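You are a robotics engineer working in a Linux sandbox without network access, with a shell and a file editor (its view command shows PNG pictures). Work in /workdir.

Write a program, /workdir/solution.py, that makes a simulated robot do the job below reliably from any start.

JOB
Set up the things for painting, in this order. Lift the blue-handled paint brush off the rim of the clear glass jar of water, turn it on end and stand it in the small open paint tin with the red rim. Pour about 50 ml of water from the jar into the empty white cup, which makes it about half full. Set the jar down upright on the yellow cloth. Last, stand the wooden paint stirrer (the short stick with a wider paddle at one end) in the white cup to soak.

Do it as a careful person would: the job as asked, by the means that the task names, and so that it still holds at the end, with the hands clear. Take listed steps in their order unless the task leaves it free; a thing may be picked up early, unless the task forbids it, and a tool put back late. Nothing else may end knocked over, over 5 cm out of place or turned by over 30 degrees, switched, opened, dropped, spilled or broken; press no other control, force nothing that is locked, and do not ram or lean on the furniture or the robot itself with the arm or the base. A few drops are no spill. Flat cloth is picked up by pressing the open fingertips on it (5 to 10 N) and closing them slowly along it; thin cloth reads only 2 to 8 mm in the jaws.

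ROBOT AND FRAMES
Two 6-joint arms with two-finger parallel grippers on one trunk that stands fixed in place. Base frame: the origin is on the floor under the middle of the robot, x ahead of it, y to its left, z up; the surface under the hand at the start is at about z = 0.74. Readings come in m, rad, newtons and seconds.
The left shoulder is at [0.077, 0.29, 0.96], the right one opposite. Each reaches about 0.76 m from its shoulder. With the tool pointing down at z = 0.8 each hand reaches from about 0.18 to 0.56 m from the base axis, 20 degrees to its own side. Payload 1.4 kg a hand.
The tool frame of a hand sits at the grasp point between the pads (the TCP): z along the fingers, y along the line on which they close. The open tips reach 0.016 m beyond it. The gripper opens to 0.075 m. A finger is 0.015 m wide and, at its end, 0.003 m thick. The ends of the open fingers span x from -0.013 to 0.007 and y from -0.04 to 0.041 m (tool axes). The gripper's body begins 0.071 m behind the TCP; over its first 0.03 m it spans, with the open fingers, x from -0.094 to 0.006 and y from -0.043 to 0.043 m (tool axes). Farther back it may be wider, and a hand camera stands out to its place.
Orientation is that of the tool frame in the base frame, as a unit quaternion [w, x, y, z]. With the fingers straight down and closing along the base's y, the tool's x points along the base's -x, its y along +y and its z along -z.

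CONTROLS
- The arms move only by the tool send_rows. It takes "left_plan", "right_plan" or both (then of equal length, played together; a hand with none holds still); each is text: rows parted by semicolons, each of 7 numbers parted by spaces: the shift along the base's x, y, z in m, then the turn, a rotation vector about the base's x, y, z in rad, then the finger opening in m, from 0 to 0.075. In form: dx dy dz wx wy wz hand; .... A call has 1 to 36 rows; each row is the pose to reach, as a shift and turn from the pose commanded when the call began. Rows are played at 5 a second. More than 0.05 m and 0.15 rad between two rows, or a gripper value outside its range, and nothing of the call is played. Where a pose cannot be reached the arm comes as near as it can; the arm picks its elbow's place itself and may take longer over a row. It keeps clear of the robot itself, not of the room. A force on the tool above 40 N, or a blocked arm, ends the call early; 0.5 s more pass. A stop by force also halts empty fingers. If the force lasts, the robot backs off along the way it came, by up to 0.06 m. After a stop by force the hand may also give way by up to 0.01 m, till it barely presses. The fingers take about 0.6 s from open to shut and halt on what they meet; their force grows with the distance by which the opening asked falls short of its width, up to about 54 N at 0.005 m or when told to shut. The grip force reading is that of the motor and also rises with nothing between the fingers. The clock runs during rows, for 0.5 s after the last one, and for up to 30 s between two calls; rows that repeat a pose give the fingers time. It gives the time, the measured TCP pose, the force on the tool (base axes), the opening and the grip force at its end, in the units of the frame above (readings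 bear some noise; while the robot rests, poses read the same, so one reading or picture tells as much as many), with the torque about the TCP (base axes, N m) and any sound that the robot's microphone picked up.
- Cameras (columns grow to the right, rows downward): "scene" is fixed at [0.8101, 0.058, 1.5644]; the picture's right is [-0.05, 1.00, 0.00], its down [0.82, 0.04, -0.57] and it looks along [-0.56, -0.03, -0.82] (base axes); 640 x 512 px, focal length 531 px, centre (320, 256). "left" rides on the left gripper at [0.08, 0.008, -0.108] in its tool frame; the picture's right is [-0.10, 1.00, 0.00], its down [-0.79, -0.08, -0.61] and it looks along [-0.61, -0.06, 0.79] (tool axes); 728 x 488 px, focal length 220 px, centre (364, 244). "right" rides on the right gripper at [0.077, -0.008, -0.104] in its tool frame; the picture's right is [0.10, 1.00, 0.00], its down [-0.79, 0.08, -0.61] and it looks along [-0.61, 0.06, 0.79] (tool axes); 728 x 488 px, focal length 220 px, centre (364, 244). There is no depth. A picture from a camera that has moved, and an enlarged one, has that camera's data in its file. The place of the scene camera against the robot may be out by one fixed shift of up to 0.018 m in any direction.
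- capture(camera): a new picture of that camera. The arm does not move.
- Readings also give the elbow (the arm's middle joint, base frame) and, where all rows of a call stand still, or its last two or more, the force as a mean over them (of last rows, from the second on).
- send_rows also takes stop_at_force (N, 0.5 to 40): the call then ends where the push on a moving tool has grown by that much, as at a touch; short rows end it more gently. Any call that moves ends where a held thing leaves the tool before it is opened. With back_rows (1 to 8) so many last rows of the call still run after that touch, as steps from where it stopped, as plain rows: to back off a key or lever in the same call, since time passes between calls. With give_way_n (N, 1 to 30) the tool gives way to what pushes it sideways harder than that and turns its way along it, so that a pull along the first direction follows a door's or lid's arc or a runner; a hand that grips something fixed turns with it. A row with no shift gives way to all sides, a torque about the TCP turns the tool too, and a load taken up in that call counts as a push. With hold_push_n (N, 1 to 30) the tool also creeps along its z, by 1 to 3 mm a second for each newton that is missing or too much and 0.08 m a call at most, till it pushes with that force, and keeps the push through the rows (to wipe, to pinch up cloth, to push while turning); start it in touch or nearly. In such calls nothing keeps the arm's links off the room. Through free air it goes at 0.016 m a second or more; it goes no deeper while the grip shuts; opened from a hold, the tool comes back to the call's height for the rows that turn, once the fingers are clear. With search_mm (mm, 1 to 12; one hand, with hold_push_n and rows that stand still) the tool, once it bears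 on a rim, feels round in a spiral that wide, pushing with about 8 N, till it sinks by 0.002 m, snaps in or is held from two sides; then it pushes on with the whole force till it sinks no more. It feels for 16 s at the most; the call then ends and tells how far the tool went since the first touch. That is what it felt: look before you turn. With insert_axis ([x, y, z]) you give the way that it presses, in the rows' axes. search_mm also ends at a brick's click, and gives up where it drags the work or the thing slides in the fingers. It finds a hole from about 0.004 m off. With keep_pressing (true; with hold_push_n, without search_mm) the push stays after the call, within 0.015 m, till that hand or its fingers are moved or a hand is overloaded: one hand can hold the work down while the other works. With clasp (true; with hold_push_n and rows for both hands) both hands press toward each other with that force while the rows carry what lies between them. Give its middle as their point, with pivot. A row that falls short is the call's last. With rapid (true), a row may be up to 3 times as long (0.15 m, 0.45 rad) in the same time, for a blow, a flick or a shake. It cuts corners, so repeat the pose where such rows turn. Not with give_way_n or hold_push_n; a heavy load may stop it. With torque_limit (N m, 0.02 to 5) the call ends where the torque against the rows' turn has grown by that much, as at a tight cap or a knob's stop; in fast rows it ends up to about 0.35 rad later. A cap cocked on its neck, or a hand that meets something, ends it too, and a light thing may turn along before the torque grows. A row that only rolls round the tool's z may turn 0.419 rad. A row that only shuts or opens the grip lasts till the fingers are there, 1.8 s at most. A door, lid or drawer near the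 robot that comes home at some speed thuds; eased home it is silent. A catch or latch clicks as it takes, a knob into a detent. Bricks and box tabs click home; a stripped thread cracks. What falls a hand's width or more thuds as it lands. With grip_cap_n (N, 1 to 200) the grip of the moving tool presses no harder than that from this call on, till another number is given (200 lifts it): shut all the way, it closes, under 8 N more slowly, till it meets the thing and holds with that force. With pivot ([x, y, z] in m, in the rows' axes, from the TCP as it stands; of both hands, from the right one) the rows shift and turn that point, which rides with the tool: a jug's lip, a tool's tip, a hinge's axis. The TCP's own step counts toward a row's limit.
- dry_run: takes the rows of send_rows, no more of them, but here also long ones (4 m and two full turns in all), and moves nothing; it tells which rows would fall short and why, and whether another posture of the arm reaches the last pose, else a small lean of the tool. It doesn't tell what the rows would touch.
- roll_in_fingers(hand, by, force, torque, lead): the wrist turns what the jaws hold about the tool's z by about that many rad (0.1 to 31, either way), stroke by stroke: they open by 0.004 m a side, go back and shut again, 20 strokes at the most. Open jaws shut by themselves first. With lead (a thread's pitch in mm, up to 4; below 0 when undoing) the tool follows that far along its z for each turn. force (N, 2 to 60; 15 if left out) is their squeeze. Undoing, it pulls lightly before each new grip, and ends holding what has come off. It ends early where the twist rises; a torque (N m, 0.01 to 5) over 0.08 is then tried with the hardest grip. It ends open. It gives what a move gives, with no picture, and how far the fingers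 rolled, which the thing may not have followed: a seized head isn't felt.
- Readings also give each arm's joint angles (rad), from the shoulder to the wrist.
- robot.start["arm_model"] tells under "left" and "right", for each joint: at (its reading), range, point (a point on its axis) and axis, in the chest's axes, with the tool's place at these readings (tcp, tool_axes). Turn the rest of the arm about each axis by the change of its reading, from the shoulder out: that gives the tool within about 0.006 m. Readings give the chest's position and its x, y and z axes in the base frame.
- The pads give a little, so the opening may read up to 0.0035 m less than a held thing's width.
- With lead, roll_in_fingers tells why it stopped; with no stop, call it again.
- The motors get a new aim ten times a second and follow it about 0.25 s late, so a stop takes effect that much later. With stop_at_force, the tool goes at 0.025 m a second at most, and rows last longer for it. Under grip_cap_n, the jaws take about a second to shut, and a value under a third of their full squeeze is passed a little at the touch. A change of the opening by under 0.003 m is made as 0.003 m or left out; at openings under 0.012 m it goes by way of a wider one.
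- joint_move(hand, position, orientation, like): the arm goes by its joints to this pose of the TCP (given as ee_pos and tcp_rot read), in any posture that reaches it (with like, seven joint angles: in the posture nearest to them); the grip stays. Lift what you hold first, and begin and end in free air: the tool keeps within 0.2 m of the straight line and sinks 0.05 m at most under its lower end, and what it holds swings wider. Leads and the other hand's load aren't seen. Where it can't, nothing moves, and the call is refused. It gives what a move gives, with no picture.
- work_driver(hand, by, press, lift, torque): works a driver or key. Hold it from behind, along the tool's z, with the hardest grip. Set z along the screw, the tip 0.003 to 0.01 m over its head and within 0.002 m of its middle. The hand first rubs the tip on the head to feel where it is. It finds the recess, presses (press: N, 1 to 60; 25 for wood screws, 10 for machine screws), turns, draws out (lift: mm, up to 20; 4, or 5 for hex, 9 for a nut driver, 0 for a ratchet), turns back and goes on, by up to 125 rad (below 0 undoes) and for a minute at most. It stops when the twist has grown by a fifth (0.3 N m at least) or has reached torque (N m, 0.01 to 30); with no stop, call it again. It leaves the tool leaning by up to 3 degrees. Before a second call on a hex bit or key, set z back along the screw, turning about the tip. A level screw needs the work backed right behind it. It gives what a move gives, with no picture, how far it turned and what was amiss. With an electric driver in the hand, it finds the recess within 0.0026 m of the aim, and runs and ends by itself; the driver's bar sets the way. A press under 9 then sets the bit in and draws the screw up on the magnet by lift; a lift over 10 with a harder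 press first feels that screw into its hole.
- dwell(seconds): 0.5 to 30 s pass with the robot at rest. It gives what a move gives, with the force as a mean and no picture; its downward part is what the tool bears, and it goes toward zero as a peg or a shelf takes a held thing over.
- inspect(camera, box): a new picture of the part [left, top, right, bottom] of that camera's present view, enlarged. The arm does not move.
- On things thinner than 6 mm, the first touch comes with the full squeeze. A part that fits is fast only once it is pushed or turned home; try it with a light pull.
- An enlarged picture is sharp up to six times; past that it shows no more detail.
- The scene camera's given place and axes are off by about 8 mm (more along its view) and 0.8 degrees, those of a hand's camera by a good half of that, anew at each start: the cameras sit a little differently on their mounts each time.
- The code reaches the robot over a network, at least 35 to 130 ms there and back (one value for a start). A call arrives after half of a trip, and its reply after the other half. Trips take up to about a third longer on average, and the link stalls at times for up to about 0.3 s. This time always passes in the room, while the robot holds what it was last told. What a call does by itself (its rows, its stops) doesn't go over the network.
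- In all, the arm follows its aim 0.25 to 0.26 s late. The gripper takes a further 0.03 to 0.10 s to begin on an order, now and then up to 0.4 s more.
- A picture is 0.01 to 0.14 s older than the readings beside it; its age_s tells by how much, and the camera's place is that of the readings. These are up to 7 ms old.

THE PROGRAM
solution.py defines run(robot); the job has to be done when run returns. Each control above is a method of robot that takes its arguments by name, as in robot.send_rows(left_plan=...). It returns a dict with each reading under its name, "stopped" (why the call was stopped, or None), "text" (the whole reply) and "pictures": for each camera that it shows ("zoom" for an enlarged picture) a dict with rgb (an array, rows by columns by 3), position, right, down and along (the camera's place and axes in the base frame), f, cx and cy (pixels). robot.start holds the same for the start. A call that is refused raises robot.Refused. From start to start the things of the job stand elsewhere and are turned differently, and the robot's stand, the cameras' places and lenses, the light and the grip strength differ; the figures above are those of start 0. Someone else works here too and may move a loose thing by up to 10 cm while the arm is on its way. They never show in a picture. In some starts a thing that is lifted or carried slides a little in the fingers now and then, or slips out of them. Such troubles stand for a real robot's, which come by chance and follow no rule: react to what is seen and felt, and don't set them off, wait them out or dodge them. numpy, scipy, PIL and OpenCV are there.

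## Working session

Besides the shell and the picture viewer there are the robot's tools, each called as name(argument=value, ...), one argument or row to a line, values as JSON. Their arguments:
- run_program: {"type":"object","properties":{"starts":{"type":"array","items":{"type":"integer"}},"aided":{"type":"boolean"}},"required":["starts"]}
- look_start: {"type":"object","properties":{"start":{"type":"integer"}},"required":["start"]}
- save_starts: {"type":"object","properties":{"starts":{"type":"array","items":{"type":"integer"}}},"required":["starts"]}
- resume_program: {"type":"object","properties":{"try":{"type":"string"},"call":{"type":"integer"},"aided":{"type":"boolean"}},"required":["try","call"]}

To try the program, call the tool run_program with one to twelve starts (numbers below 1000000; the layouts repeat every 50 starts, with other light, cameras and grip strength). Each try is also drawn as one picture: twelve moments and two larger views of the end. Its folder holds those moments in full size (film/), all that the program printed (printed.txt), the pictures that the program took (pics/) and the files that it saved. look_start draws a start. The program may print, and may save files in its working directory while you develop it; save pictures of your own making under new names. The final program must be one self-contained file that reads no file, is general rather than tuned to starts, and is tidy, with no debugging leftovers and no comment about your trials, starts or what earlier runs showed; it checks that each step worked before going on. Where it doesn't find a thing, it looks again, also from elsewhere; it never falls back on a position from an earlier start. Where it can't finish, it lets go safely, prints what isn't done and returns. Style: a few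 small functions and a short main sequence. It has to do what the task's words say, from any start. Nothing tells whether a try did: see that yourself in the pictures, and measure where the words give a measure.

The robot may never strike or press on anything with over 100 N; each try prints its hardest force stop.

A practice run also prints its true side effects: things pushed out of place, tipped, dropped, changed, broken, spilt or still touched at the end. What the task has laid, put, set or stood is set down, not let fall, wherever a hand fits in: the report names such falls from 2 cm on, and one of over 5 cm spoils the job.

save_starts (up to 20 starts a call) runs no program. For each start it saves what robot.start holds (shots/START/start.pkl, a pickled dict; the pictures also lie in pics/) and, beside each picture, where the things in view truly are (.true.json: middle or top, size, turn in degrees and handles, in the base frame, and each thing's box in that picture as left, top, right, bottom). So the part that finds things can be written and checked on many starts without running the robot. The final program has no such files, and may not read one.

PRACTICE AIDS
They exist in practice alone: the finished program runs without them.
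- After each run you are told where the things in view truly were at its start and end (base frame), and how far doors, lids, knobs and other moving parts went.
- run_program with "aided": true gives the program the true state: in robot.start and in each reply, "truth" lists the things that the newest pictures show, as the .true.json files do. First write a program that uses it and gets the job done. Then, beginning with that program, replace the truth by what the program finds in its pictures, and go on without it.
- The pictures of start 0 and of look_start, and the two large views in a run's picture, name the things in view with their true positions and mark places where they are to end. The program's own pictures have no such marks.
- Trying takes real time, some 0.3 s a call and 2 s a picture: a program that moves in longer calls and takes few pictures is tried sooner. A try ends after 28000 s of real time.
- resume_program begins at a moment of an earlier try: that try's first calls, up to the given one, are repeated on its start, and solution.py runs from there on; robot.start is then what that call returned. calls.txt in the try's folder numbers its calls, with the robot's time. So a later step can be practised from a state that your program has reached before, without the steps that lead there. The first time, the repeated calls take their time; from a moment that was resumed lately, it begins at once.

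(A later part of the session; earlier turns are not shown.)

```bash
cd /workdir/dev && wc -l parts/* && cat parts/85_jar.py
```

```text
  109 parts/10_geometry.py
  180 parts/20_arm.py
  146 parts/30_views.py
  109 parts/40_rig.py
  155 parts/50_outline.py
  168 parts/60_bench.py
  160 parts/70_plan.py
  275 parts/80_sticks.py
  199 parts/85_jar.py
   59 parts/90_main.py
 1560 total
# ---------------------------------------------------------------- the water

BORE, LIP, JAR_FLOOR = 0.0295, 0.0265, 0.003
WANTED, TOO_LITTLE = 50, 42         # millilitres
CLING, WEIR = 15, 0.34              # ml that stand above the lip at rest; ml/s for each further ml ** 1.5
POUR_RATE, ROW = rad(7), 0.2        # rad/s; seconds


def gauge(bench, pose):
    """From each camera, the millilitres in the upright jar by the ring of the surface, and how far to trust that."""
    heights, readings = np.arange(0.02, 0.072, 0.00025), []
    for view in bench.close_views(JAR, pose):
        near = nudge(scatter(3000, [0.005] * 3 + [0] * 3)) @ pose
        seen = frame(near[best_of([view], JAR.edges, near, 0.001)[:10], :3, 3].mean(0), pose[:3, :3])
        scores = fits(view, [arc(BORE, 0, 0, 175, 'line')], frame(apply(seen, np.outer(heights, Z))), 0.0008)[0]
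        flat = 1 - unit(view.eye - JAR.middle(pose))[2] ** 2
        readings.append((1e6 * np.pi * BORE ** 2 * (heights[scores.argmax()] - JAR_FLOOR), max(scores.max(), 0) * flat))
    print('each gauge', np.array(readings).ravel() * np.tile([1, 100], len(readings)))
    return readings


def middle_reading(readings):
    values, trust = np.transpose(sorted(readings))
    return np.interp(trust.sum() / 2, np.cumsum(trust) - trust / 2, values)


def cup_bore(height):
    return 0.0183 + height / 8


def water_in_cup(bench):
    """The millilitres in the cup, by the water line on its far wall; None if no line is seen."""
    place = bench.places[CUP]
    view = bench.close_views(CUP, place)[0]
    pose = refine([view], CUP, place, place, [0.006, 0.006, 0, 0, 0, 0])
    heights = np.arange(0.012, 0.052, 0.00025)
    scores = [fits(view, [arc(cup_bore(height), height, 180, 45, 'line')], pose[None], 0.001)[0, 0] for height in heights]
    print('each cup level %.1f score %.2f v%d' % (heights[np.argmax(scores)] * 1e3, max(scores), view.n))
    if max(scores) > 0.55:
        return 1e6 * np.pi * 8 / 3 * (cup_bore(heights[np.argmax(scores)]) ** 3 - cup_bore(0) ** 3)
    return None


def capacity(tilts):
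    """The millilitres that fit into the jar at these tilts."""
    across, height = grid(span(BORE, 0.0005), np.arange(JAR_FLOOR, JAR.length, 0.0005) + 0.00025)
    chord = 2 * np.sqrt(np.maximum(np.interp(height, [0.07, 0.082], [BORE, LIP]) ** 2 - across ** 2, 0))
    below = (height - JAR.length) * np.cos(tilts[:, None]) < (across - LIP) * np.sin(tilts[:, None])
    return 1e6 * 0.0005 ** 2 * (below @ chord)


def stroke(water, portion):
    """The tilts, row by row, that pour a portion in one steady go; a trickle would run down the glass."""
    tilts = rad(np.arange(0, 95, 0.5))
    holds = capacity(tilts) + CLING
    first = tilts[np.argmax(holds < water)] - rad(8)
    for last in tilts[tilts > first + rad(10)]:
        rows = np.r_[np.arange(last, first, -POUR_RATE * ROW)[::-1], np.linspace(last, first - rad(5), 8)]
        left = water
        for hold in np.interp(np.arange(0, len(rows), 0.1), np.arange(len(rows)), np.interp(rows, tilts, holds)):
            left -= 0.1 * ROW * WEIR * max(left - hold, 0) ** 1.5
        if water - left > portion - 1:
            break
    return rows


# ---------------------------------------------------------------- the jar

TILTS = rad([0, 20, 40, 60, 80])
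LIP_AHEAD = 0.003       # of the cup's middle, as a weak stream curls back under the lip


def pouring(cup, way, tilt):
    """Poses of the jar with its lip over the cup, just high enough to clear the cup's rim.

    The way is the heading of the pour, and how far the jar is turned about itself from it.
    """
    height = (0.011 + (CUP.radius + LIP_AHEAD) * np.cos(tilt)) / np.sin(np.maximum(tilt, 0.01))
    return (frame(cup[:3, 3]) @ spin(2, way[0]) @ slide(LIP_AHEAD, 0, CUP.length + np.minimum(height, JAR.length + 0.015))
            @ spin(1, tilt) @ slide(-0.028, 0, -JAR.length) @ spin(2, way[1]))


def central(values):
    """Merits by heading, with a slight gain for having good neighbours."""
    return values + 0.1 * (values > 0) * np.minimum(np.roll(values, 1, 0), np.roll(values, -1, 0)).clip(0)


def best_pour(bench, arm, grip, start):
    """The merit of the best way to pour with the jar so gripped, coming from the tool pose start, and that way."""
    way = np.array(grid(HEADINGS, rad(span(90, 30))))
    tools = pouring(bench.places[CUP], way[..., None], TILTS) @ inv(grip)
    values = np.minimum(merit(bench, arm, tools, 2 * JAR.radius, spare=[JAR]),
                        merit(bench, arm, tools, 2 * JAR.radius, (JAR, grip), spare=[JAR, CUP])).min(1)
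    ranks = central(values.reshape(len(HEADINGS), -1)).ravel()
    ranks += (values > 0) * (directness(arm, start, tools[:, 0]) + 0.003 * (np.pi / 2 - abs(way[1])))
    return values[ranks.argmax()], way[:, ranks.argmax()]


def best_on_cloth(bench, arm, grip, start):
    spots, insets = bench.cloth
    return best_rest(bench, arm, (JAR, grip), start, spots, 0.15 * (insets.max() - insets))


def best_jar_grasp(bench):
    """The arm and grasp with which the jar is best poured from, if that is yet to do, and set on the cloth."""
    place, options = frame(bench.places[JAR][:3, 3]), []
    for arm, down, flip in itertools.product(bench.rig.arms, rad([31, 37, 45, 55]), (0, np.pi)):
        grasp = slide(z=0.048) @ spin(1, np.pi / 2 + down) @ spin(2, flip) @ slide(0.003, 0, 0)
        values = central(merit(bench, arm, approach(place @ spin(2, HEADINGS) @ grasp), OPEN, spare=[JAR]).min(1))
        for heading in HEADINGS[(values > 0) & (values >= np.roll(values, 1)) & (values > np.roll(values, -1))]:
            stages, tools = [values[HEADINGS == heading][0]], [place @ spin(2, heading) @ grasp]
            if bench.poured < TOO_LITTLE:
                value, way = best_pour(bench, arm, inv(grasp), tools[-1])
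                stages, tools = stages + [value], tools + [pouring(bench.places[CUP], way, 0) @ grasp]
            value, rest = best_on_cloth(bench, arm, inv(grasp), tools[-1])
            stages, tools = stages + [value], tools + [rest @ grasp]
            direct = min(directness(arm, *pair) for pair in zip(tools, tools[1:]))
            if min(stages) > 0:
                options.append((min(stages) + 0.1 * sum(stages) + direct - 0.002 * down * flip, arm, heading, grasp))
    if not options:
        raise Trouble('no hand can take the jar to the cup and the cloth')
    _, arm, heading, grasp = max(options, key=lambda option: option[0])
    bench.places[JAR] = place @ spin(2, heading)
    return arm, bench.places[JAR] @ grasp


def take_jar(bench):
    """The arm that holds the jar, after picking it up if need be."""
    arm = holder(bench, JAR)
    if not arm:
        bench.readings += gauge(bench, bench.find(JAR))
        bench.find_cloth()
        arm, grasp = best_jar_grasp(bench)
        pick_up(bench, arm, JAR, grasp)
    return arm


def pour_portion(bench, arm, portion, shortfall):
    """Takes the jar to the cup, pours from it and rights it again; tells what was in it before."""
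    value, way = best_pour(bench, arm, arm.held[1], arm.pose())
    if value <= 0:
        raise Awkward('the jar cannot be tipped over the cup')

    def joints(tilts):
        return arm.solve(tool_for(arm, pouring(bench.places[CUP], way, tilts)))

    travel(bench, arm, tool_for(arm, pouring(bench.confirm(CUP), way, 0)), 0.6)
    arm.line(tool_for(arm, pouring(bench.confirm(CUP), way, 0)), 0.3)
    if check_grip(bench, arm) < JAR.enough:
        raise Awkward('the jar does not sit well in the fingers')
    water = middle_reading(bench.readings + gauge(bench, arm.held_pose()))
    tilts = stroke(water - shortfall, portion)
    print('each stroke water %.1f tilts %.1f %.1f rows %d' % (water, *np.degrees([tilts[0], tilts.max()]), len(tilts)))
    try:
        arm.follow(joints(np.linspace(0, tilts[0], 25)), 0.5)
        check_grip(bench, arm)
        arm.line(tool_for(arm, pouring(bench.confirm(CUP), way, tilts[0])), 0.3)
        bench.readings = []
        arm.play(joints(tilts))
        bench.rig.robot.dwell(seconds=2)
    finally:
        if arm.held:
            arm.follow(joints(np.linspace(np.arccos(arm.held_pose()[2, 2]), 0, 25)), 0.5)
    return water


def pour(bench):
    """Pours into the cup, and adds to it if that gave too little."""
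    bench.find(CUP)
    arm, shortfall = take_jar(bench), 0
    for _ in range(3):
        before = pour_portion(bench, arm, WANTED - bench.poured, shortfall)
        uncover(bench, arm, CUP.middle(bench.places[CUP]))
        bench.readings = gauge(bench, arm.held_pose())
        cup = water_in_cup(bench)
        print('cup', cup, 'jar', before, before - middle_reading(bench.readings))
        bench.poured = cup or bench.poured + before - middle_reading(bench.readings)
        if bench.poured >= TOO_LITTLE:
            return
        shortfall += 0.4 * min(WANTED - bench.poured, 15)
    raise Trouble(f'only {bench.poured:.0f} ml have got into the cup')


def set_jar_down(bench):
    """Sets the jar on the cloth."""
    arm = take_jar(bench)
    bench.find_cloth()
    value, rest = best_on_cloth(bench, arm, arm.held[1], arm.pose())
    if value <= 0:
        raise Awkward('the jar cannot be brought to the cloth')
    hover(bench, arm, rest)
    if not bench.on_cloth(rest):
        raise Retry('the cloth is not where it was')
    set_down(bench, arm, rest)
    park(bench, arm)
    if not bench.on_cloth(bench.find(JAR)):
        raise Retry('the jar is not well on the cloth')
```

```bash
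cd /workdir/dev && cat w19.py && cat parts/10_geometry.py parts/50_outline.py
```

```text
exec(open('/workdir/dev/lib.py').read())
rows=[]
for d in sorted(glob.glob('/workdir/runs/0[23][0-9]_*')):
    name=d.split('/')[-1]
    if int(name[:3])<25 or not os.path.exists(d+'/dbg.pkl'): continue
    R=Run(name); seen=set()
    for f in R.fits:
        if f['shape']!='jar' or not f.get('truth') or f['pose'][2,2]>0.9 or tuple(f['views']) in seen: continue
        seen.add(tuple(f['views'])); rows.append((name,f))
angles=rad(span(9,0.5)); out=[]
for name,f in rows:
    R=Run(name); P=f['pose']; V=[R.view(n) for n in f['views']]; est=np.degrees(np.arccos(P[2,2]))
    about=pointing(JAR.middle(P),P[:3,2],-Z)      # +y turn tilts further
    turned=about@spin(1,angles)@inv(about)@P
    C={}
    for v in V:
        u,w=grid(span(0.004,0.0005),span(0.004,0.0005)); sh=frame(np.c_[u,w]@v.pose[:3,:2].T)
        poses=(sh[None]@turned[:,None]).reshape(-1,4,4)
        for k,(ed,step) in enumerate(((JAR.edges[:3],0.0012),(JAR.edges[:3],0.0007),(JAR.edges[2:3],0.0012),(JAR.edges[2:3],0.0007))):
            C[v.cam,k]=fits(v,ed,poses,step)[0].reshape(len(angles),-1).max(1)
    own=[v.cam for v in V if v.cam!='scene' and np.linalg.norm(v.eye-JAR.middle(P))<0.2]
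    out.append(dict(name=name,est=est,true=f['truth']['tilt'],C=C,own=own,views=f['views']))
    pk=lambda c:est+np.degrees(angles[np.argmax(c)])-f['truth']['tilt']
    print(name,own,'prior %.1f'%(est-f['truth']['tilt']),*['k%d:'%k+' '.join('%s%+.0f'%(v.cam[0],pk(C[v.cam,k])) for v in V)+' all%+.1f |'%pk(sum(C[v.cam,k] for v in V)) for k in range(4)],flush=True)
pickle.dump(out,open('w19.pkl','wb'))
"""Sets up the things for painting: brush into the tin, 50 ml of water into the
cup, jar onto the cloth, stirrer into the cup.

The arms' readings and the cameras' stated places are only roughly right, so the
program first calibrates them against one another on the grain of the bench.
Things are then found by matching their outlines in the pictures, and each grasp
is picked from many candidates for reach and clearance.
"""
import contextlib
import functools
import itertools

import cv2
import numpy as np
from scipy.optimize import least_squares
from scipy.spatial.transform import Rotation

BENCH = 0.74
X, Y, Z = np.eye(3)
rad, inv = np.radians, np.linalg.inv


class Trouble(Exception):
    """A step cannot be done."""


class Retry(Exception):
    """Something has moved, slipped or been in the way; the step may be tried anew."""


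class Awkward(Retry):
    """The arm cannot go on as it stands; what it holds has to be put down first."""


# ---------------------------------------------------------------- geometry

def unit(v):
    return v / (np.linalg.norm(v, axis=-1, keepdims=True) + 1e-12)


def frame(place=(0, 0, 0), turn=np.eye(3)):
    """4x4 poses from places and rotation matrices."""
    place, turn = np.asarray(place, float), np.asarray(turn, float)
    pose = np.zeros(np.broadcast_shapes(place.shape[:-1], turn.shape[:-2]) + (4, 4))
    pose[..., :3, :3], pose[..., :3, 3], pose[..., 3, 3] = turn, place, 1
    return pose


def pointing(place, z, toward):
    """A pose with the given z axis, and its x axis as near to a direction as can be."""
    y = unit(np.cross(z, toward))
    return frame(place, np.stack([np.cross(y, z), y, z], 1))


def spin(axis, angle):
    """Poses turned about coordinate axis 0, 1 or 2."""
    i, j = (axis + 1) % 3, (axis + 2) % 3
    pose = np.zeros(np.shape(angle) + (4, 4))
    pose[..., axis, axis] = pose[..., 3, 3] = 1
    pose[..., i, i] = pose[..., j, j] = np.cos(angle)
    pose[..., j, i], pose[..., i, j] = np.sin(angle), -np.sin(angle)
    return pose


def nudge(six):
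    """Poses from shifts and rotation vectors."""
    return frame(six[..., :3], Rotation.from_rotvec(six[..., 3:]).as_matrix())


def slide(x=0, y=0, z=0):
    """Poses that are only shifted."""
    return frame(np.stack(np.broadcast_arrays(x, y, z), -1))


def raised(pose, height):
    return slide(z=height) @ pose


def backed(tool, distance):
    return tool @ slide(z=-np.asarray(distance))


def apply(pose, points):
    return np.asarray(points) @ np.swapaxes(pose[..., :3, :3], -1, -2) + pose[..., None, :3, 3]


def gap(start, end):
    """Shift and rotation vector, in base axes, that lead from one pose to another."""
    turn = Rotation.from_matrix(end[..., :3, :3] @ np.swapaxes(start[..., :3, :3], -1, -2))
    return end[..., :3, 3] - start[..., :3, 3], turn.as_rotvec()


def between(start, end, count):
    """Evenly spaced poses on the straight way from start to end, or to each of several ends."""
    part = np.linspace(0, 1, count)[:, None]
    shift, turn = (part * whole[..., None, :] for whole in gap(start, end))
    turn = Rotation.from_rotvec(turn.reshape(-1, 3)).as_matrix().reshape(turn.shape + (3,))
    return frame(start[:3, 3] + shift, turn @ start[:3, :3])


def grid(*ranges):
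    """All combinations of the given values, one flat array for each range."""
    return [values.ravel() for values in np.meshgrid(*ranges, indexing='ij')]


def span(reach, step):
    return np.arange(-round(reach / step), round(reach / step) + 1) * step


# ---------------------------------------------------------------- outlines
#
# A thing's pose has its origin at the foot (for a stick: the working end) and its z along the
# thing. Its outline is a list of edges: points, directions and tone. The points are given along
# the thing's axis, across the line of sight, and toward the camera. The directions lead out of
# the tone; for a 'line', which may be light or dark, they run along it.

def arc(radius, height, middle, half, tone, outward=1):
    """Part of a circle about the axis; angles are degrees from the side that faces the camera."""
    angle = rad(np.linspace(middle - half, middle + half, half // 6))
    out = np.c_[0 * angle, np.sin(angle), np.cos(angle)]
    normals = outward * (out - np.cos(angle)[:, None] * X) * [0.7, 1, 0.7]
    return radius * out + height * X, np.cross(X, out) if tone == 'line' else normals, tone


def flanks(foot, head, count, tone, vague=1):
    """Both sides between two (radius, height) pairs; vague ones are felt for in longer steps."""
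    radius, height = np.linspace(foot, head, count).T
    sign = np.repeat([1, -1], count)
    points = np.c_[np.tile(height, 2), np.tile(radius, 2) * sign, 0 * sign]
    return points, np.outer(vague * sign, X if tone == 'line' else Y), tone


def end(height, half, outward, tone):
    across = np.linspace(-half, half, 5)
    return np.outer(across, Y) + height * X, np.tile(outward * X, (5, 1)), tone


class Shape:
    """A vessel, or a stick if the colour of its handle is given."""

    def __init__(self, name, radius, length, detail, enough, edges, colour=None, mass=0.0, slope=0.0):
        self.name, self.radius, self.length, self.edges, self.colour = name, radius, length, edges, colour
        self.detail, self.enough = detail, enough       # size of its finest feature; score that counts as found
        self.slope = slope                              # by which a stick lies toward its thinner end
        self.mass, self.least_width = mass, 0.003 if colour else 1.7 * radius
        angle, height = grid(rad(np.arange(0, 360, 120 if colour else 45)), np.linspace(0, length, 9 if colour else 4))
        self.skin = np.c_[radius * np.cos(angle), radius * np.sin(angle), height]

    def middle(self, pose):
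        return pose[..., :3, 3] + pose[..., :3, 2] * self.length / 2

    def distance(self, pose, points):
        local = apply(inv(pose), points)
        out = np.hypot(local[..., 0], local[..., 1]) - self.radius
        over = abs(local[..., 2] - self.length / 2) - self.length / 2
        return np.hypot(np.maximum(out, 0), np.maximum(over, 0)) + np.minimum(np.maximum(out, over), 0)


CUP = Shape('cup', 0.027, 0.060, detail=0.002, enough=0.6, edges=[
    arc(0.027, 0.060, 180, 90, 'white'), arc(0.0195, 0.0, 0, 65, 'white'),
    flanks((0.0205, 0.008), (0.0265, 0.055), 7, 'white')])
TIN = Shape('tin', 0.028, 0.045, detail=0.0015, enough=0.55, edges=[
    arc(0.028, 0.045, 180, 120, 'red'), arc(0.0253, 0.045, 0, 80, 'red', -1), arc(0.0253, 0.045, 0, 60, 'white'),
    arc(0.0255, 0.040, 180, 60, 'red', -1), arc(0.0267, 0.004, 0, 50, 'red')])
JAR = Shape('jar', 0.032, 0.085, detail=0.0018, enough=0.45, mass=0.3, edges=[
    arc(0.0274, 0.085, 0, 175, 'line'), arc(0.0305, 0.003, 0, 80, 'line'), flanks((0.0315, 0.008), (0.0318, 0.068), 9, 'line'),
    arc(0.0295, 0.003, 0, 60, 'water'), flanks((0.0295, 0.006), (0.0295, 0.03), 4, 'water')])
BRUSH = Shape('brush', 0.008, 0.158, detail=0.0025, enough=0.55, colour='blue', slope=rad(0.8), edges=[
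    flanks((0.006, 0.054), (0.0045, 0.154), 12, 'blue'), end(0.050, 0.003, -1, 'blue'), end(0.158, 0.002, 1, 'blue'),
    flanks((0.007, 0.008), (0.007, 0.042), 4, 'pale', vague=3), end(0.0, 0.003, -1, 'pale')])
STIRRER = Shape('stirrer', 0.005, 0.122, detail=0.002, enough=0.6, colour='wood', edges=[
    flanks((0.004, 0.030), (0.004, 0.118), 11, 'wood'), flanks((0.007, 0.003), (0.007, 0.021), 4, 'wood'),
    end(0.0, 0.003, -1, 'wood'), end(0.122, 0.002, 1, 'wood')])
HANDLE = {stick: Shape(stick.name, stick.radius, stick.length, stick.detail, enough, [
    flanks((0.0045, stick.length - 0.05), (0.0042, stick.length - 0.004), 9, stick.colour),
    end(stick.length, 0.002, 1, stick.colour)]) for stick, enough in ((BRUSH, 0.75), (STIRRER, 0.45))}


def fits(view, edges, poses, step):
    """For each pose, how well the picture shows the edges (-1 to 1), and what part of them it could show."""
    pixels = step * view.lens[0, 0] / max(np.median(view.depth(poses[:, :3, 3])), 0.08)
    images = {tone: blur(view.tones[tone], max(0.55 * pixels, 0.5)) for _, _, tone in edges}
    total = np.zeros((2, len(poses)))
    for part in (slice(first, first + 3000) for first in range(0, len(poses), 3000)):
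        feet, axes = poses[part, :3, 3], poses[part, :3, 2]
        across = unit(np.cross(view.eye - feet, axes))
        bases = np.stack([axes, across, np.cross(axes, across)], 1)
        for points, directions, tone in edges:
            inside, outside = (view.project(feet[:, None] + (points + sign * step * directions) @ bases) for sign in (-1, 1))
            if tone == 'line':
                dx, dy = np.moveaxis(unit(outside - inside), 2, 0)
                rise = 2.5 * (pick(images[tone], (inside + outside) / 2) * np.dstack([dx ** 2 - dy ** 2, 2 * dx * dy])).sum(2)
            else:
                rise = 1.3 * (pick(images[tone], inside) - pick(images[tone], outside))
            seen = pick(view.open, inside) * pick(view.open, outside)
            total[:, part] += (np.tanh(rise) * seen).sum(1), seen.sum(1)
    return total / sum(len(points) for points, _, _ in edges)


def best_of(views, edges, poses, step):
    """The order of the poses, from the one that fits all views best."""
    return np.argsort(-sum(view.weight * fits(view, edges, poses, step)[0] for view in views))


def scatter(count, spread):
    return np.random.default_rng(0).uniform(-1, 1, (count, 6)) * spread


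def refine(views, shape, pose, about, spread):
    """Shifts and turns a pose, in the frame about and by up to spread, till it fits the views best."""
    for count, size, step, keep in ((9000, 1, 1.2, 1), (2000, 0.3, 0.8, 5), (1000, 0.1, 0.6, 20)):
        moves = size * scatter(count, spread)
        best = best_of(views, shape.edges, about @ nudge(moves) @ inv(about) @ pose, step * shape.detail)
        move = nudge(moves[best[:keep]].mean(0))
        pose, about = about @ move @ inv(about) @ pose, about @ move
    return pose


def certainty(views, shape, pose):
    """How well the views, each allowed to be a little out, show the thing; and how much of it they could."""
    poses = nudge(scatter(400, [0.003] * 3 + [0] * 3)) @ pose
    results = [fits(view, shape.edges, poses, 0.7 * shape.detail) for view in views]
    totals, seen = np.transpose([result[:, result[0].argmax()] for result in results])
    weights = [view.weight for view in views]
    return totals @ weights / (seen @ weights + 1e-6) * min(seen.sum() / 0.6, 1), seen.sum()


def propped(views, shape, pose):
    """Fits a stick anew, at any slope, within the plane in which the view that shows it best sees it."""
    eye = max(views, key=lambda view: certainty([view], shape, pose)[0]).eye
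    middle = shape.middle(pose)
    pose = refine(views, shape, pose, pointing(middle, pose[:3, 2], eye - middle), [0.05, 0.002, 0.045, 0.03, 0.6, 0])
    pose = refine(views, shape, pose, pose @ slide(z=shape.length / 2), [0.006, 0.006, 0.01, 0.08, 0.08, 0])
    return pointing(pose[:3, 3], pose[:3, 2], Z)


def lying(shape, middles, headings):
    """Poses of a stick that lies on something level, with x pointing up."""
    return frame(middles) @ (spin(2, headings) @ spin(1, -np.pi / 2 - shape.slope) @ slide(z=-shape.length / 2))


def candidates(views, shape, heights, area):
    """Poses in an area of the plan, with a stick's middle or a vessel's foot at these heights."""
    if not shape.colour:
        return frame(PLAN[area & (np.indices(area.shape).sum(0) % 2 == 0)])
    middles = []
    for height in heights:
        places = PLAN + height * Z
        thin = sum(cv2.morphologyEx(view.sample(np.minimum(view.tones[shape.colour], 1.5) * view.open * view.weight ** 0.5, places),
                                    cv2.MORPH_TOPHAT, np.ones((15, 15))) for view in views) * area
        middles += list(places[::2, ::2][thin[::2, ::2] >= max(0.4, np.sort(thin[::2, ::2], None)[-1500])])
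    return lying(shape, np.reshape(middles, (-1, 1, 3)), rad(np.arange(0, 360, 3))).reshape(-1, 4, 4)


def likeliest(views, shape, poses, count):
    """Those of the poses, well apart, at which the views look most like the thing."""
    order = best_of(views, shape.edges, poses, 1.2 * shape.detail) if len(poses) else []
    middles, chosen = shape.middle(poses), []
    while len(order) and len(chosen) < count:
        chosen.append(order[0])
        order = order[np.linalg.norm(middles - middles[order[0]], axis=1)[order] > 0.035]
    return poses[chosen]
```

```bash
cd /workdir/dev && cat parts/20_arm.py parts/30_views.py parts/40_rig.py
```

```text
# ---------------------------------------------------------------- the arms

# Joints: base yaw, shoulder, elbow, wrist pitch, wrist yaw, roll; each with its axis,
# its place on the link before it, and the mass and centre of the link that it moves.
LINKS = [(2, (0, 0, 0), 0.0, (0, 0, 0)),
         (1, (0.02, 0, 0), 1.4, (0, 0, 0.132)),
         (1, (0, 0, 0.264), 1.0, (-0.03, 0, 0.122)),
         (1, (-0.06, 0, 0.245), 0.45, (0, 0, 0.037)),
         (0, (0, 0, 0.074), 0.37, (0, 0, 0.02)),
         (2, (0, 0, 0), 0.6, (0, 0, 0.07))]
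WRIST_TO_TCP = np.array([0.044, 0, 0.1663])
LOWEST = np.array([-2.5, -1.53, 0.04, -1.535, -1.535, -2.059])
HIGHEST = np.array([2.5, 2.05, 3.05, 1.535, 1.535, 2.059])
FRICTION = rad([0.24, 0.55, 0.45, 0.40, 0.28, 0.26])    # how far a reading trails its command
PLAY = rad([0.13, 0.06, 0.0, 0.02, 0.06, 0.03])         # how far a link trails its reading
GIVE = rad([0.0, 0.04, 0.10, 0.45, 1.0, 0.0])           # how far a link sags per N m
OPEN = 0.075


def chain(base, joints):
    """The poses of the six links, and last that of the tool."""
    poses = [base]
    for j, (axis, place, _, _) in enumerate(LINKS):
        poses.append(poses[-1] @ frame(place) @ spin(axis, joints[..., j]))
    return poses[1:] + [poses[-1] @ frame(WRIST_TO_TCP)]


def unchain(base, tool):
    """The joints, elbow up, that give these tool poses; NaN where out of reach."""
    local = inv(base) @ tool
    wrist = local[..., :3, 3] - local[..., :3, :3] @ WRIST_TO_TCP
    yaw = np.arctan2(wrist[..., 1], wrist[..., 0])
    turn = spin(2, -yaw) @ local
    pitch = (np.arctan2(turn[..., 0, 2], turn[..., 2, 2]) + 1) % (2 * np.pi) - 1
    out = np.hypot(wrist[..., 0], wrist[..., 1]) - 0.02 - 0.074 * np.sin(pitch)
    up = wrist[..., 2] - 0.074 * np.cos(pitch)
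    upper, fore = 0.264, np.hypot(0.06, 0.245)
    cosine = (out ** 2 + up ** 2 - upper ** 2 - fore ** 2) / (2 * upper * fore)
    bend = np.arccos(np.where(abs(cosine) <= 1, cosine, np.nan))
    shoulder = np.arctan2(out, up) - np.arctan2(fore * np.sin(bend), upper + fore * cosine)
    elbow = bend + np.arctan2(0.06, 0.245)
    return np.stack([yaw, shoulder, elbow, pitch - shoulder - elbow,
                     -np.arcsin(np.clip(turn[..., 1, 2], -1, 1)),
                     np.arctan2(turn[..., 1, 0], turn[..., 1, 1])], -1)


def sag(joints, load):
    """How far each link hangs beyond its reading, with this many kg in the hand."""
    poses = chain(np.eye(4), joints)
    weights = [(mass, apply(pose, [centre])[..., 0, :]) for pose, (_, _, mass, centre) in zip(poses, LINKS)]
    weights.append((load, poses[-1][..., :3, 3]))
    torques = [sum(9.81 * mass * np.cross(Z, at - poses[j][..., :3, 3]) for mass, at in weights[j:])
               * poses[j][..., :3, LINKS[j][0]] for j in range(6)]
    return GIVE * np.stack(torques, -2).sum(-1)


def leeway(joints):
    """The angle left to the nearest joint limit or to a stretched elbow."""
    room = np.minimum(joints - LOWEST, HIGHEST - joints).min(-1)
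    return np.nan_to_num(np.minimum(room, joints[..., 2] - 0.45), nan=-1.0)


class Arm:
    """One arm. Its joints are those of the readings; its poses are the calibrated ones."""

    def __init__(self, robot, name):
        self.robot, self.name = robot, name
        self.side = 1 if name == 'right' else -1
        self.stated_base = frame((0.06, -0.3 * self.side, 0.96))
        self.errors = np.zeros(18)      # joint zeros, base pose, camera pose
        self.trend = np.zeros(6)        # which way each joint last moved
        self.opening = OPEN
        self.held = None                # the shape in the fingers, and its pose in the tool's frame
        self.read(robot.start)
        stated_tool = chain(self.stated_base, self.joints)[-1]
        self.stated_mount = inv(stated_tool) @ stated_pose(robot.start['pictures'][name])

    def read(self, reply):
        angles = np.array(reply[self.name + '_joint angles'])[[0, 1, 3, 4, 5, 6]]
        self.joints = (angles - [0, 0, 0, 0, np.pi / 2, 0]) * self.mirror()
        self.width = reply[self.name + '_width']
        self.force = np.array(reply[self.name + '_wrist_force'])

    def mirror(self):
        return np.array([self.side, 1, 1, 1, self.side, self.side])

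    def base(self):
        return self.stated_base @ nudge(self.errors[6:12])

    def mount(self):
        return self.stated_mount @ nudge(self.errors[12:])

    @property
    def load(self):
        return self.held[0].mass if self.held else 0.0

    def bent(self):
        """The joints as they stand now, short of their unknown zeros."""
        return self.joints + sag(self.joints, self.load) - PLAY * self.trend

    def links(self, joints):
        return chain(self.base(), joints + self.errors[:6] + sag(joints, self.load))

    def pose(self):
        return chain(self.base(), self.bent() + self.errors[:6])[-1]

    def held_pose(self):
        return self.pose() @ self.held[1]

    def solve(self, tool):
        joints = unchain(self.base(), tool) - self.errors[:6]
        return joints - sag(joints, self.load)

    def rows_for(self, path, speed):
        """Respaces a path of joints to rows that start and end gently."""
        tools = chain(self.stated_base, path)[-1]
        shift, turn = (np.linalg.norm(part, axis=-1) for part in gap(tools[:-1], tools[1:]))
        length = np.r_[0, np.cumsum(np.maximum(shift / 0.034, turn / 0.1) / speed + 1e-6)]
        part = np.linspace(0, 1, int(1.25 * length[-1]) + 2)[1:]
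        at = length[-1] * (part - 0.25 * np.sin(2 * np.pi * part) / (2 * np.pi))
        return np.stack([np.interp(at, length, values) for values in path.T], -1)

    def send(self, rows, **options):
        """Plays rows of joints, each pushed on by as much as friction will hold it back."""
        start = chain(self.stated_base, self.joints + FRICTION * self.trend)[-1]
        aims, last = [], self.joints
        for row in rows:
            moving = abs(row - last) > rad(0.15)
            self.trend = np.where(moving, np.sign(row - last), self.trend)
            last = np.where(moving, row, last)
            aims.append(row + FRICTION * self.trend)
        steps = np.hstack(gap(start, chain(self.stated_base, np.array(aims))[-1]))
        plan = ';'.join(' '.join(f'{value:.5f}' for value in (*step, self.opening)) for step in steps)
        reply = self.robot.send_rows(**{self.name + '_plan': plan}, **options)
        self.read(reply)
        return reply['stopped']

    def play(self, rows):
        """Plays rows of joints and checks that the arm got there with what it held."""
        if not np.isfinite(rows).all():
            raise Retry(f'the {self.name} arm cannot reach that far')
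        for part in np.array_split(np.clip(rows, LOWEST, HIGHEST), (len(rows) + 34) // 35):
            stopped = self.send(np.vstack([part, part[-1]]))
            if self.held and self.width < self.held[0].least_width:
                name, self.held = self.held[0].name, None
                raise Retry(f'the {name} has slipped out of the fingers')
            shift, turn = np.linalg.norm(gap(self.pose(), self.links(part[-1])[-1]), axis=1)
            if stopped or shift > 0.035 or turn > rad(12):
                raise Retry(f'the {self.name} arm was held up ({stopped or "it fell short"})')

    def follow(self, path, speed=1.0):
        self.play(self.rows_for(np.vstack([self.joints, path]), speed) if np.isfinite(path).all() else path)

    def line(self, tool, speed=0.5):
        self.follow(self.solve(between(self.pose(), tool, 25)[1:]), speed)

    def reach(self, tool, speed):
        """Goes straight to a pose and corrects what is left over; tells whether the way was free."""
        for attempt in range(3):
            self.line(tool, speed)
            left = np.linalg.norm(gap(self.pose(), tool)[0])
            if left < 0.002 or (attempt and left > 0.008):
                break
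        return left <= 0.008

    def touch_down(self, depth, drift=(0, 0, 0)):
        """Sinks by small steps, with a sideways drift, till the hand gets no lower; tells whether it met anything."""
        start, sunk = self.pose(), [0.0]
        while sunk[-1] < depth and len(sunk) < 30:
            self.line(frame((drift - Z) * (sunk[-1] + 0.003)) @ start, 0.2)
            sunk.append(start[2, 3] - self.pose()[2, 3])
            if len(sunk) > 2 and sunk[-1] - sunk[-3] < 0.0022:
                return True
        return False

    def grip(self, opening):
        self.opening = opening
        self.send([self.joints] * 4, grip_cap_n=40)


# ---------------------------------------------------------------- pictures

def stated_pose(picture):
    axes = np.stack([picture['right'], picture['down'], picture['along']], 1)
    return frame(picture['position'], Rotation.from_matrix(axes).as_matrix())


def blur(image, sigma):
    return cv2.GaussianBlur(image, (0, 0), sigma)


def pick(image, pixels):
    return cv2.remap(image, pixels.astype(np.float32), None, cv2.INTER_LINEAR)


class View:
    """A picture with its camera's pose."""

    def __init__(self, picture, pose, balance=1.0):
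        self.rgb = (picture['rgb'] / balance).astype(np.float32)
        self.lens = np.array([[picture['f'], 0, picture['cx'] - 0.5],
                              [0, picture['f'], picture['cy'] - 0.5], [0, 0, 1]])
        self.pose, self.weight = pose, 1.0
        self.open = np.ones(self.rgb.shape[:2], np.float32)     # 0 where something is known to be in the way

    @property
    def eye(self):
        return self.pose[:3, 3]

    def tones(self):
        """Images in which a step of 1 is a clear edge of one colour, and one of the edges' directions."""
        r, g, b = np.moveaxis(self.rgb, 2, 0)
        total = r + g + b + 60
        light = np.log(total / 3)
        red, blue, tan, yellow = (np.maximum(image, 0) / total for image in (
            (r - np.maximum(g, b) - abs(g - b)) / 0.12, (b - np.maximum(r, g)) / 0.09,
            np.minimum(r - b, 2.2 * (g - b) - 0.6 * (r - b)) / 0.06, (np.minimum(r, g) - b - abs(r - g)) / 0.1))
        plain = 1 - np.clip(red + blue + tan - 0.5, 0, 1)
        above = light - np.percentile(light[::4, ::4], 30)
        pale = np.clip(above / 0.5 - 0.3, 0, 1.3) * (1 - np.clip(blue - 0.5, 0, 1))
        dx, dy = (cv2.Sobel(blur(light, 0.7), -1, *order) for order in ((1, 0), (0, 1)))
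        steep = dx ** 2 + dy ** 2
        return {'red': red, 'blue': blue, 'yellow': yellow, 'white': above / 0.55 * plain, 'water': above / 0.2 * plain,
                'pale': pale, 'wood': pale * cv2.dilate(np.minimum(tan, 1.3), np.ones((5, 5))),
                'line': np.dstack([dy ** 2 - dx ** 2, -2 * dx * dy]) / (steep + 6 * np.median(steep) + 1e-4)[..., None]}

    def depth(self, points):
        return (points - self.eye) @ self.pose[:3, 2]

    def overlooks(self, points, flattest=3.2):
        """Whether points are seen steeply enough from above."""
        return np.linalg.norm(points - self.eye, axis=-1) < flattest * (self.eye[2] - points[..., 2])

    def hide(self, centres, radii):
        """Marks the outline of a body, given as balls, as being in the way."""
        angle = rad(np.arange(0, 360, 45))
        ring = np.c_[np.cos(angle), np.sin(angle)] @ self.pose[:3, :2].T
        points = (centres[:, None] + np.reshape(radii, (-1, 1, 1)) * ring).reshape(-1, 3)
        pixels = self.project(points[self.depth(points) > 0.015])
        if len(pixels):
            cv2.fillConvexPoly(self.open, cv2.convexHull(np.clip(pixels, -2e4, 2e4).astype(np.int32)), 0)

    def project(self, points):
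        """Pixel places of points; far outside the picture for those behind the camera."""
        seen = (points - self.eye) @ (self.pose[:3, :3] @ self.lens.T)
        return np.where(seen[..., 2:] > 0.01, seen[..., :2] / np.maximum(seen[..., 2:], 0.01), -1e4)

    def ground(self, pixels, height=BENCH):
        """Where the rays through these pixels meet a level."""
        rays = np.c_[pixels, np.ones(len(pixels))] @ (self.pose[:3, :3] @ inv(self.lens)).T
        return self.eye + rays * (height - self.eye[2]) / rays[:, 2:]

    def sample(self, image, points):
        """An image's values where it shows points given as rows by columns by 3."""
        return pick(image, self.project(points))


CELL = 0.0015
PLAN = np.stack(np.meshgrid(np.arange(0.12, 0.9, CELL), np.arange(-0.55, 0.6, CELL), [BENCH], indexing='ij'), -1)[:, :, 0]


def cell_of(points):
    return (points[..., :2] - PLAN[0, 0, :2]) / CELL


def colour_cast(view):
    """The tint that the camera gives to the dark grey bench."""
    colours = view.sample(blur(view.rgb, 1.5), PLAN[60:400:4, 100:650:4]).reshape(-1, 3)
    colours = colours[colours.min(1) > 5]
    colours = colours[colours.sum(1) < np.percentile(colours.sum(1), 60)]
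    return np.median(colours / colours.mean(1, keepdims=True), 0)


def bare_bench(view):
    """Which pixels show something dark, grey and smooth."""
    rgb = blur(view.rgb, 1.0)
    light = np.log(rgb.mean(2) + 10)
    edge = np.hypot(cv2.Sobel(light, -1, 1, 0), cv2.Sobel(light, -1, 0, 1)) / 8
    bare = (edge < 0.075) & (np.ptp(rgb, axis=2) < 0.33 * (rgb.mean(2) + 25)) & (rgb.mean(2) < 175)
    return cv2.erode(bare.astype(np.float32), np.ones((3, 3)))


def grain(view):
    """The mottling of the bench as seen from straight above, and where it is seen."""
    bare = ((view.sample(bare_bench(view), PLAN) > 0.99) & view.overlooks(PLAN)).astype(np.float32)
    light = view.sample(np.log(blur(view.rgb, 1.0).mean(2) + 10), PLAN) * bare
    fine, coarse = (blur(light, sigma) / (blur(bare, sigma) + 1e-4) for sigma in (1.3, 6))
    detail = (fine - coarse) * bare
    spread = np.sqrt(blur(detail ** 2, 10) / (blur(bare, 10) + 1e-4))
    return np.clip(detail / (spread + 0.006), -2.5, 2.5), bare


def peak_offset(before, peak, after):
    return (before - after) / (2 * (before + after - 2 * peak) - 1e-9)


def match_grain(view, reference, reach, half=22):
    """Points on the bench where the view puts them, and where the reference does."""
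    (detail, bare), (known, known_bare) = grain(view), reference
    known = np.pad(known, reach)
    pairs = []
    for i, j in itertools.product(*(range(0, size - 2 * half, half) for size in bare.shape)):
        patch = np.s_[i:i + 2 * half, j:j + 2 * half]
        shared = bare[patch] * known_bare[patch]
        if shared.mean() < 0.4:
            continue
        window = known[i:i + 2 * (half + reach), j:j + 2 * (half + reach)]
        fit = cv2.matchTemplate(window, detail[patch], cv2.TM_CCORR_NORMED)
        _, best, _, (b, a) = cv2.minMaxLoc(fit)
        if best > 0.4 and 0 < min(a, b) and max(a, b) < 2 * reach:
            shift = a - reach + peak_offset(*fit[a - 1:a + 2, b]), b - reach + peak_offset(*fit[a, b - 1:b + 2]), 0
            middle = np.average(PLAN[patch].reshape(-1, 3), 0, shared.ravel())
            pairs.append((middle, middle + CELL * np.array(shift)))
    return np.reshape(pairs, (-1, 2, 3))


def agreeing(pairs, within):
    """Those pairs that one mapping of the plane explains, if there are enough of them."""
    if len(pairs) >= 12:
        _, good = cv2.findHomography(1e3 * pairs[:, 0, :2], 1e3 * pairs[:, 1, :2], cv2.RANSAC, 1e3 * within)
        if good is not None and good.sum() >= max(12, 0.3 * len(pairs)):
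            return pairs[good.ravel() > 0]
    return pairs[:0]


# ---------------------------------------------------------------- calibration

ARM_DOUBT = np.r_[0.02, 0.02, 0.02, 0.05, 0.04, 0.04,           # joint zeros
                  0.008, 0.005, 0.004, 0.006, 0.014, 0.002,     # base pose
                  0.005, 0.005, 0.007, 0.008, 0.008, 0.008]     # camera pose
SCENE_DOUBT = np.r_[[0.015] * 3, [0.014] * 3]


class Rig:
    """Both arms and the three cameras, brought into one frame."""

    def __init__(self, robot):
        self.robot = robot
        self.arms = [Arm(robot, 'left'), Arm(robot, 'right')]
        self.pictures = dict(robot.start['pictures'])
        self.casts = {name: colour_cast(View(picture, stated_pose(picture)))
                      for name, picture in self.pictures.items()}
        self.scene_errors = np.zeros(6)
        self.bench_view = None
        self.sightings = []

    def other(self, arm):
        return self.arms[1 - self.arms.index(arm)]

    def camera_pose(self, arm=None):
        if arm:
            return arm.pose() @ arm.mount()
        return stated_pose(self.pictures['scene']) @ nudge(self.scene_errors)

    def faces(self, arm, point):
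        """Whether a point lies in the field of a hand's camera; the scene camera always counts."""
        x, y, z = apply(inv(self.camera_pose(arm)), [point])[0]
        return not arm or (abs(x) < 1.6 * z and abs(y) < 1.1 * z)

    def look(self, arm=None, at=None, size=0.1):
        """A picture from a hand's or the scene camera, enlarged round a point if one is given."""
        name, pose = arm.name if arm else 'scene', self.camera_pose(arm)
        if at is None:
            picture = self.robot.capture(camera=name)['pictures'][name]
        else:
            whole = View(self.pictures[name], pose)
            full = np.array(whole.rgb.shape[1::-1])
            pixels = whole.lens[0, 0] * size / max((at - whole.eye) @ pose[:3, 2], 0.05)
            box = full * np.clip(pixels / full[1], 1 / 6, 0.95)
            corner = np.clip(whole.project(at) - box / 2, 0, full - box)
            picture = self.robot.inspect(camera=name, box=[int(v) for v in (*corner, *(corner + box))])['pictures']['zoom']
        return View(picture, pose, self.casts[name])

    def sight(self, arm):
        """Keeps a picture of the bench from where the hand is now."""
        view = self.look(arm)
        for centres, radii in bodies(arm, with_camera=False)[:2]:
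            view.hide(centres, radii + 0.003)
        self.sightings.append({'arm': arm, 'joints': arm.bent(), 'view': view})

    def adopt(self, errors):
        self.arms[0].errors, self.arms[1].errors, self.scene_errors = np.split(errors, [18, 36])
        self.bench_view.pose = self.camera_pose()
        for arm in self.arms:
            own = [sighting for sighting in self.sightings if sighting['arm'] is arm]
            joints = np.array([sighting['joints'] for sighting in own]) + arm.errors[:6]
            for sighting, pose in zip(own, chain(arm.base(), joints)[-1] @ arm.mount()):
                sighting['view'].pose = pose

    def refit(self, reach, within, only=None):
        """Matches the sightings to the scene picture and fits all errors to the matches."""
        reference = grain(self.bench_view)
        for sighting in only or self.sightings:
            pairs = agreeing(match_grain(sighting['view'], reference, reach), within)
            sighting['pixels'] = sighting['view'].project(pairs[:, 0]), self.bench_view.project(pairs[:, 1])
        doubt = np.r_[ARM_DOUBT, ARM_DOUBT, SCENE_DOUBT]

        def misfit(errors):
            self.adopt(errors)
            pixels = np.concatenate([(s['view'].project(self.bench_view.ground(s['pixels'][1])) - s['pixels'][0]).ravel()
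                                     for s in self.sightings])
            return np.r_[pixels / (1 + pixels ** 2) ** 0.25 / 2, errors / doubt]

        start = np.r_[self.arms[0].errors, self.arms[1].errors, self.scene_errors]
        fit = least_squares(misfit, start, x_scale=doubt, max_nfev=25, ftol=1e-4)
        self.adopt(fit.x)
        return np.median(abs(fit.fun[:-len(doubt)])) * 2

    def matched(self, arm):
        return sum(len(s['pixels'][0]) >= 25 for s in self.sightings if s['arm'] is arm)


PARK = np.array([-0.1, -0.5, 1.85, 1.3, 0, 0])
SURVEY = np.array([[0.03, -0.06, 2.23, 0.72, -0.81, 0.5], [0.16, 0.16, 1.83, 1.28, 0.19, 1.9],
                   [0.54, 0.78, 0.89, 1.28, -0.41, 1.01], [0.61, 0.69, 1.22, 1.33, 0.71, -0.4],
                   [1.35, 0.43, 1.73, 1.28, 0.76, -1.26], [0.81, 0.23, 2.03, 0.84, 0.6, -1.54],
                   [1.2, 0.0, 2.44, -0.43, 0.17, -1.8], [0.68, -0.72, 2.46, 0.79, -0.22, -1.87]])


def calibrate(rig):
    """Shows the bench to each hand's camera from several postures and fits the rig to it."""
    for arm in rig.arms:
        arm.follow([PARK * arm.mirror()])
    rig.bench_view = rig.look()
    for arm in rig.arms:
        for joints in [*SURVEY, PARK]:
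            arm.follow([joints * arm.mirror()])
            rig.sight(arm)
    for reach, within in ((45, 0.006), (16, 0.004), (5, 0.002)):
        misfit = rig.refit(reach, within)
    if misfit > 1 or min(rig.matched(arm) for arm in rig.arms) < 4:
        raise Trouble('the cameras could not be calibrated on the bench')
```

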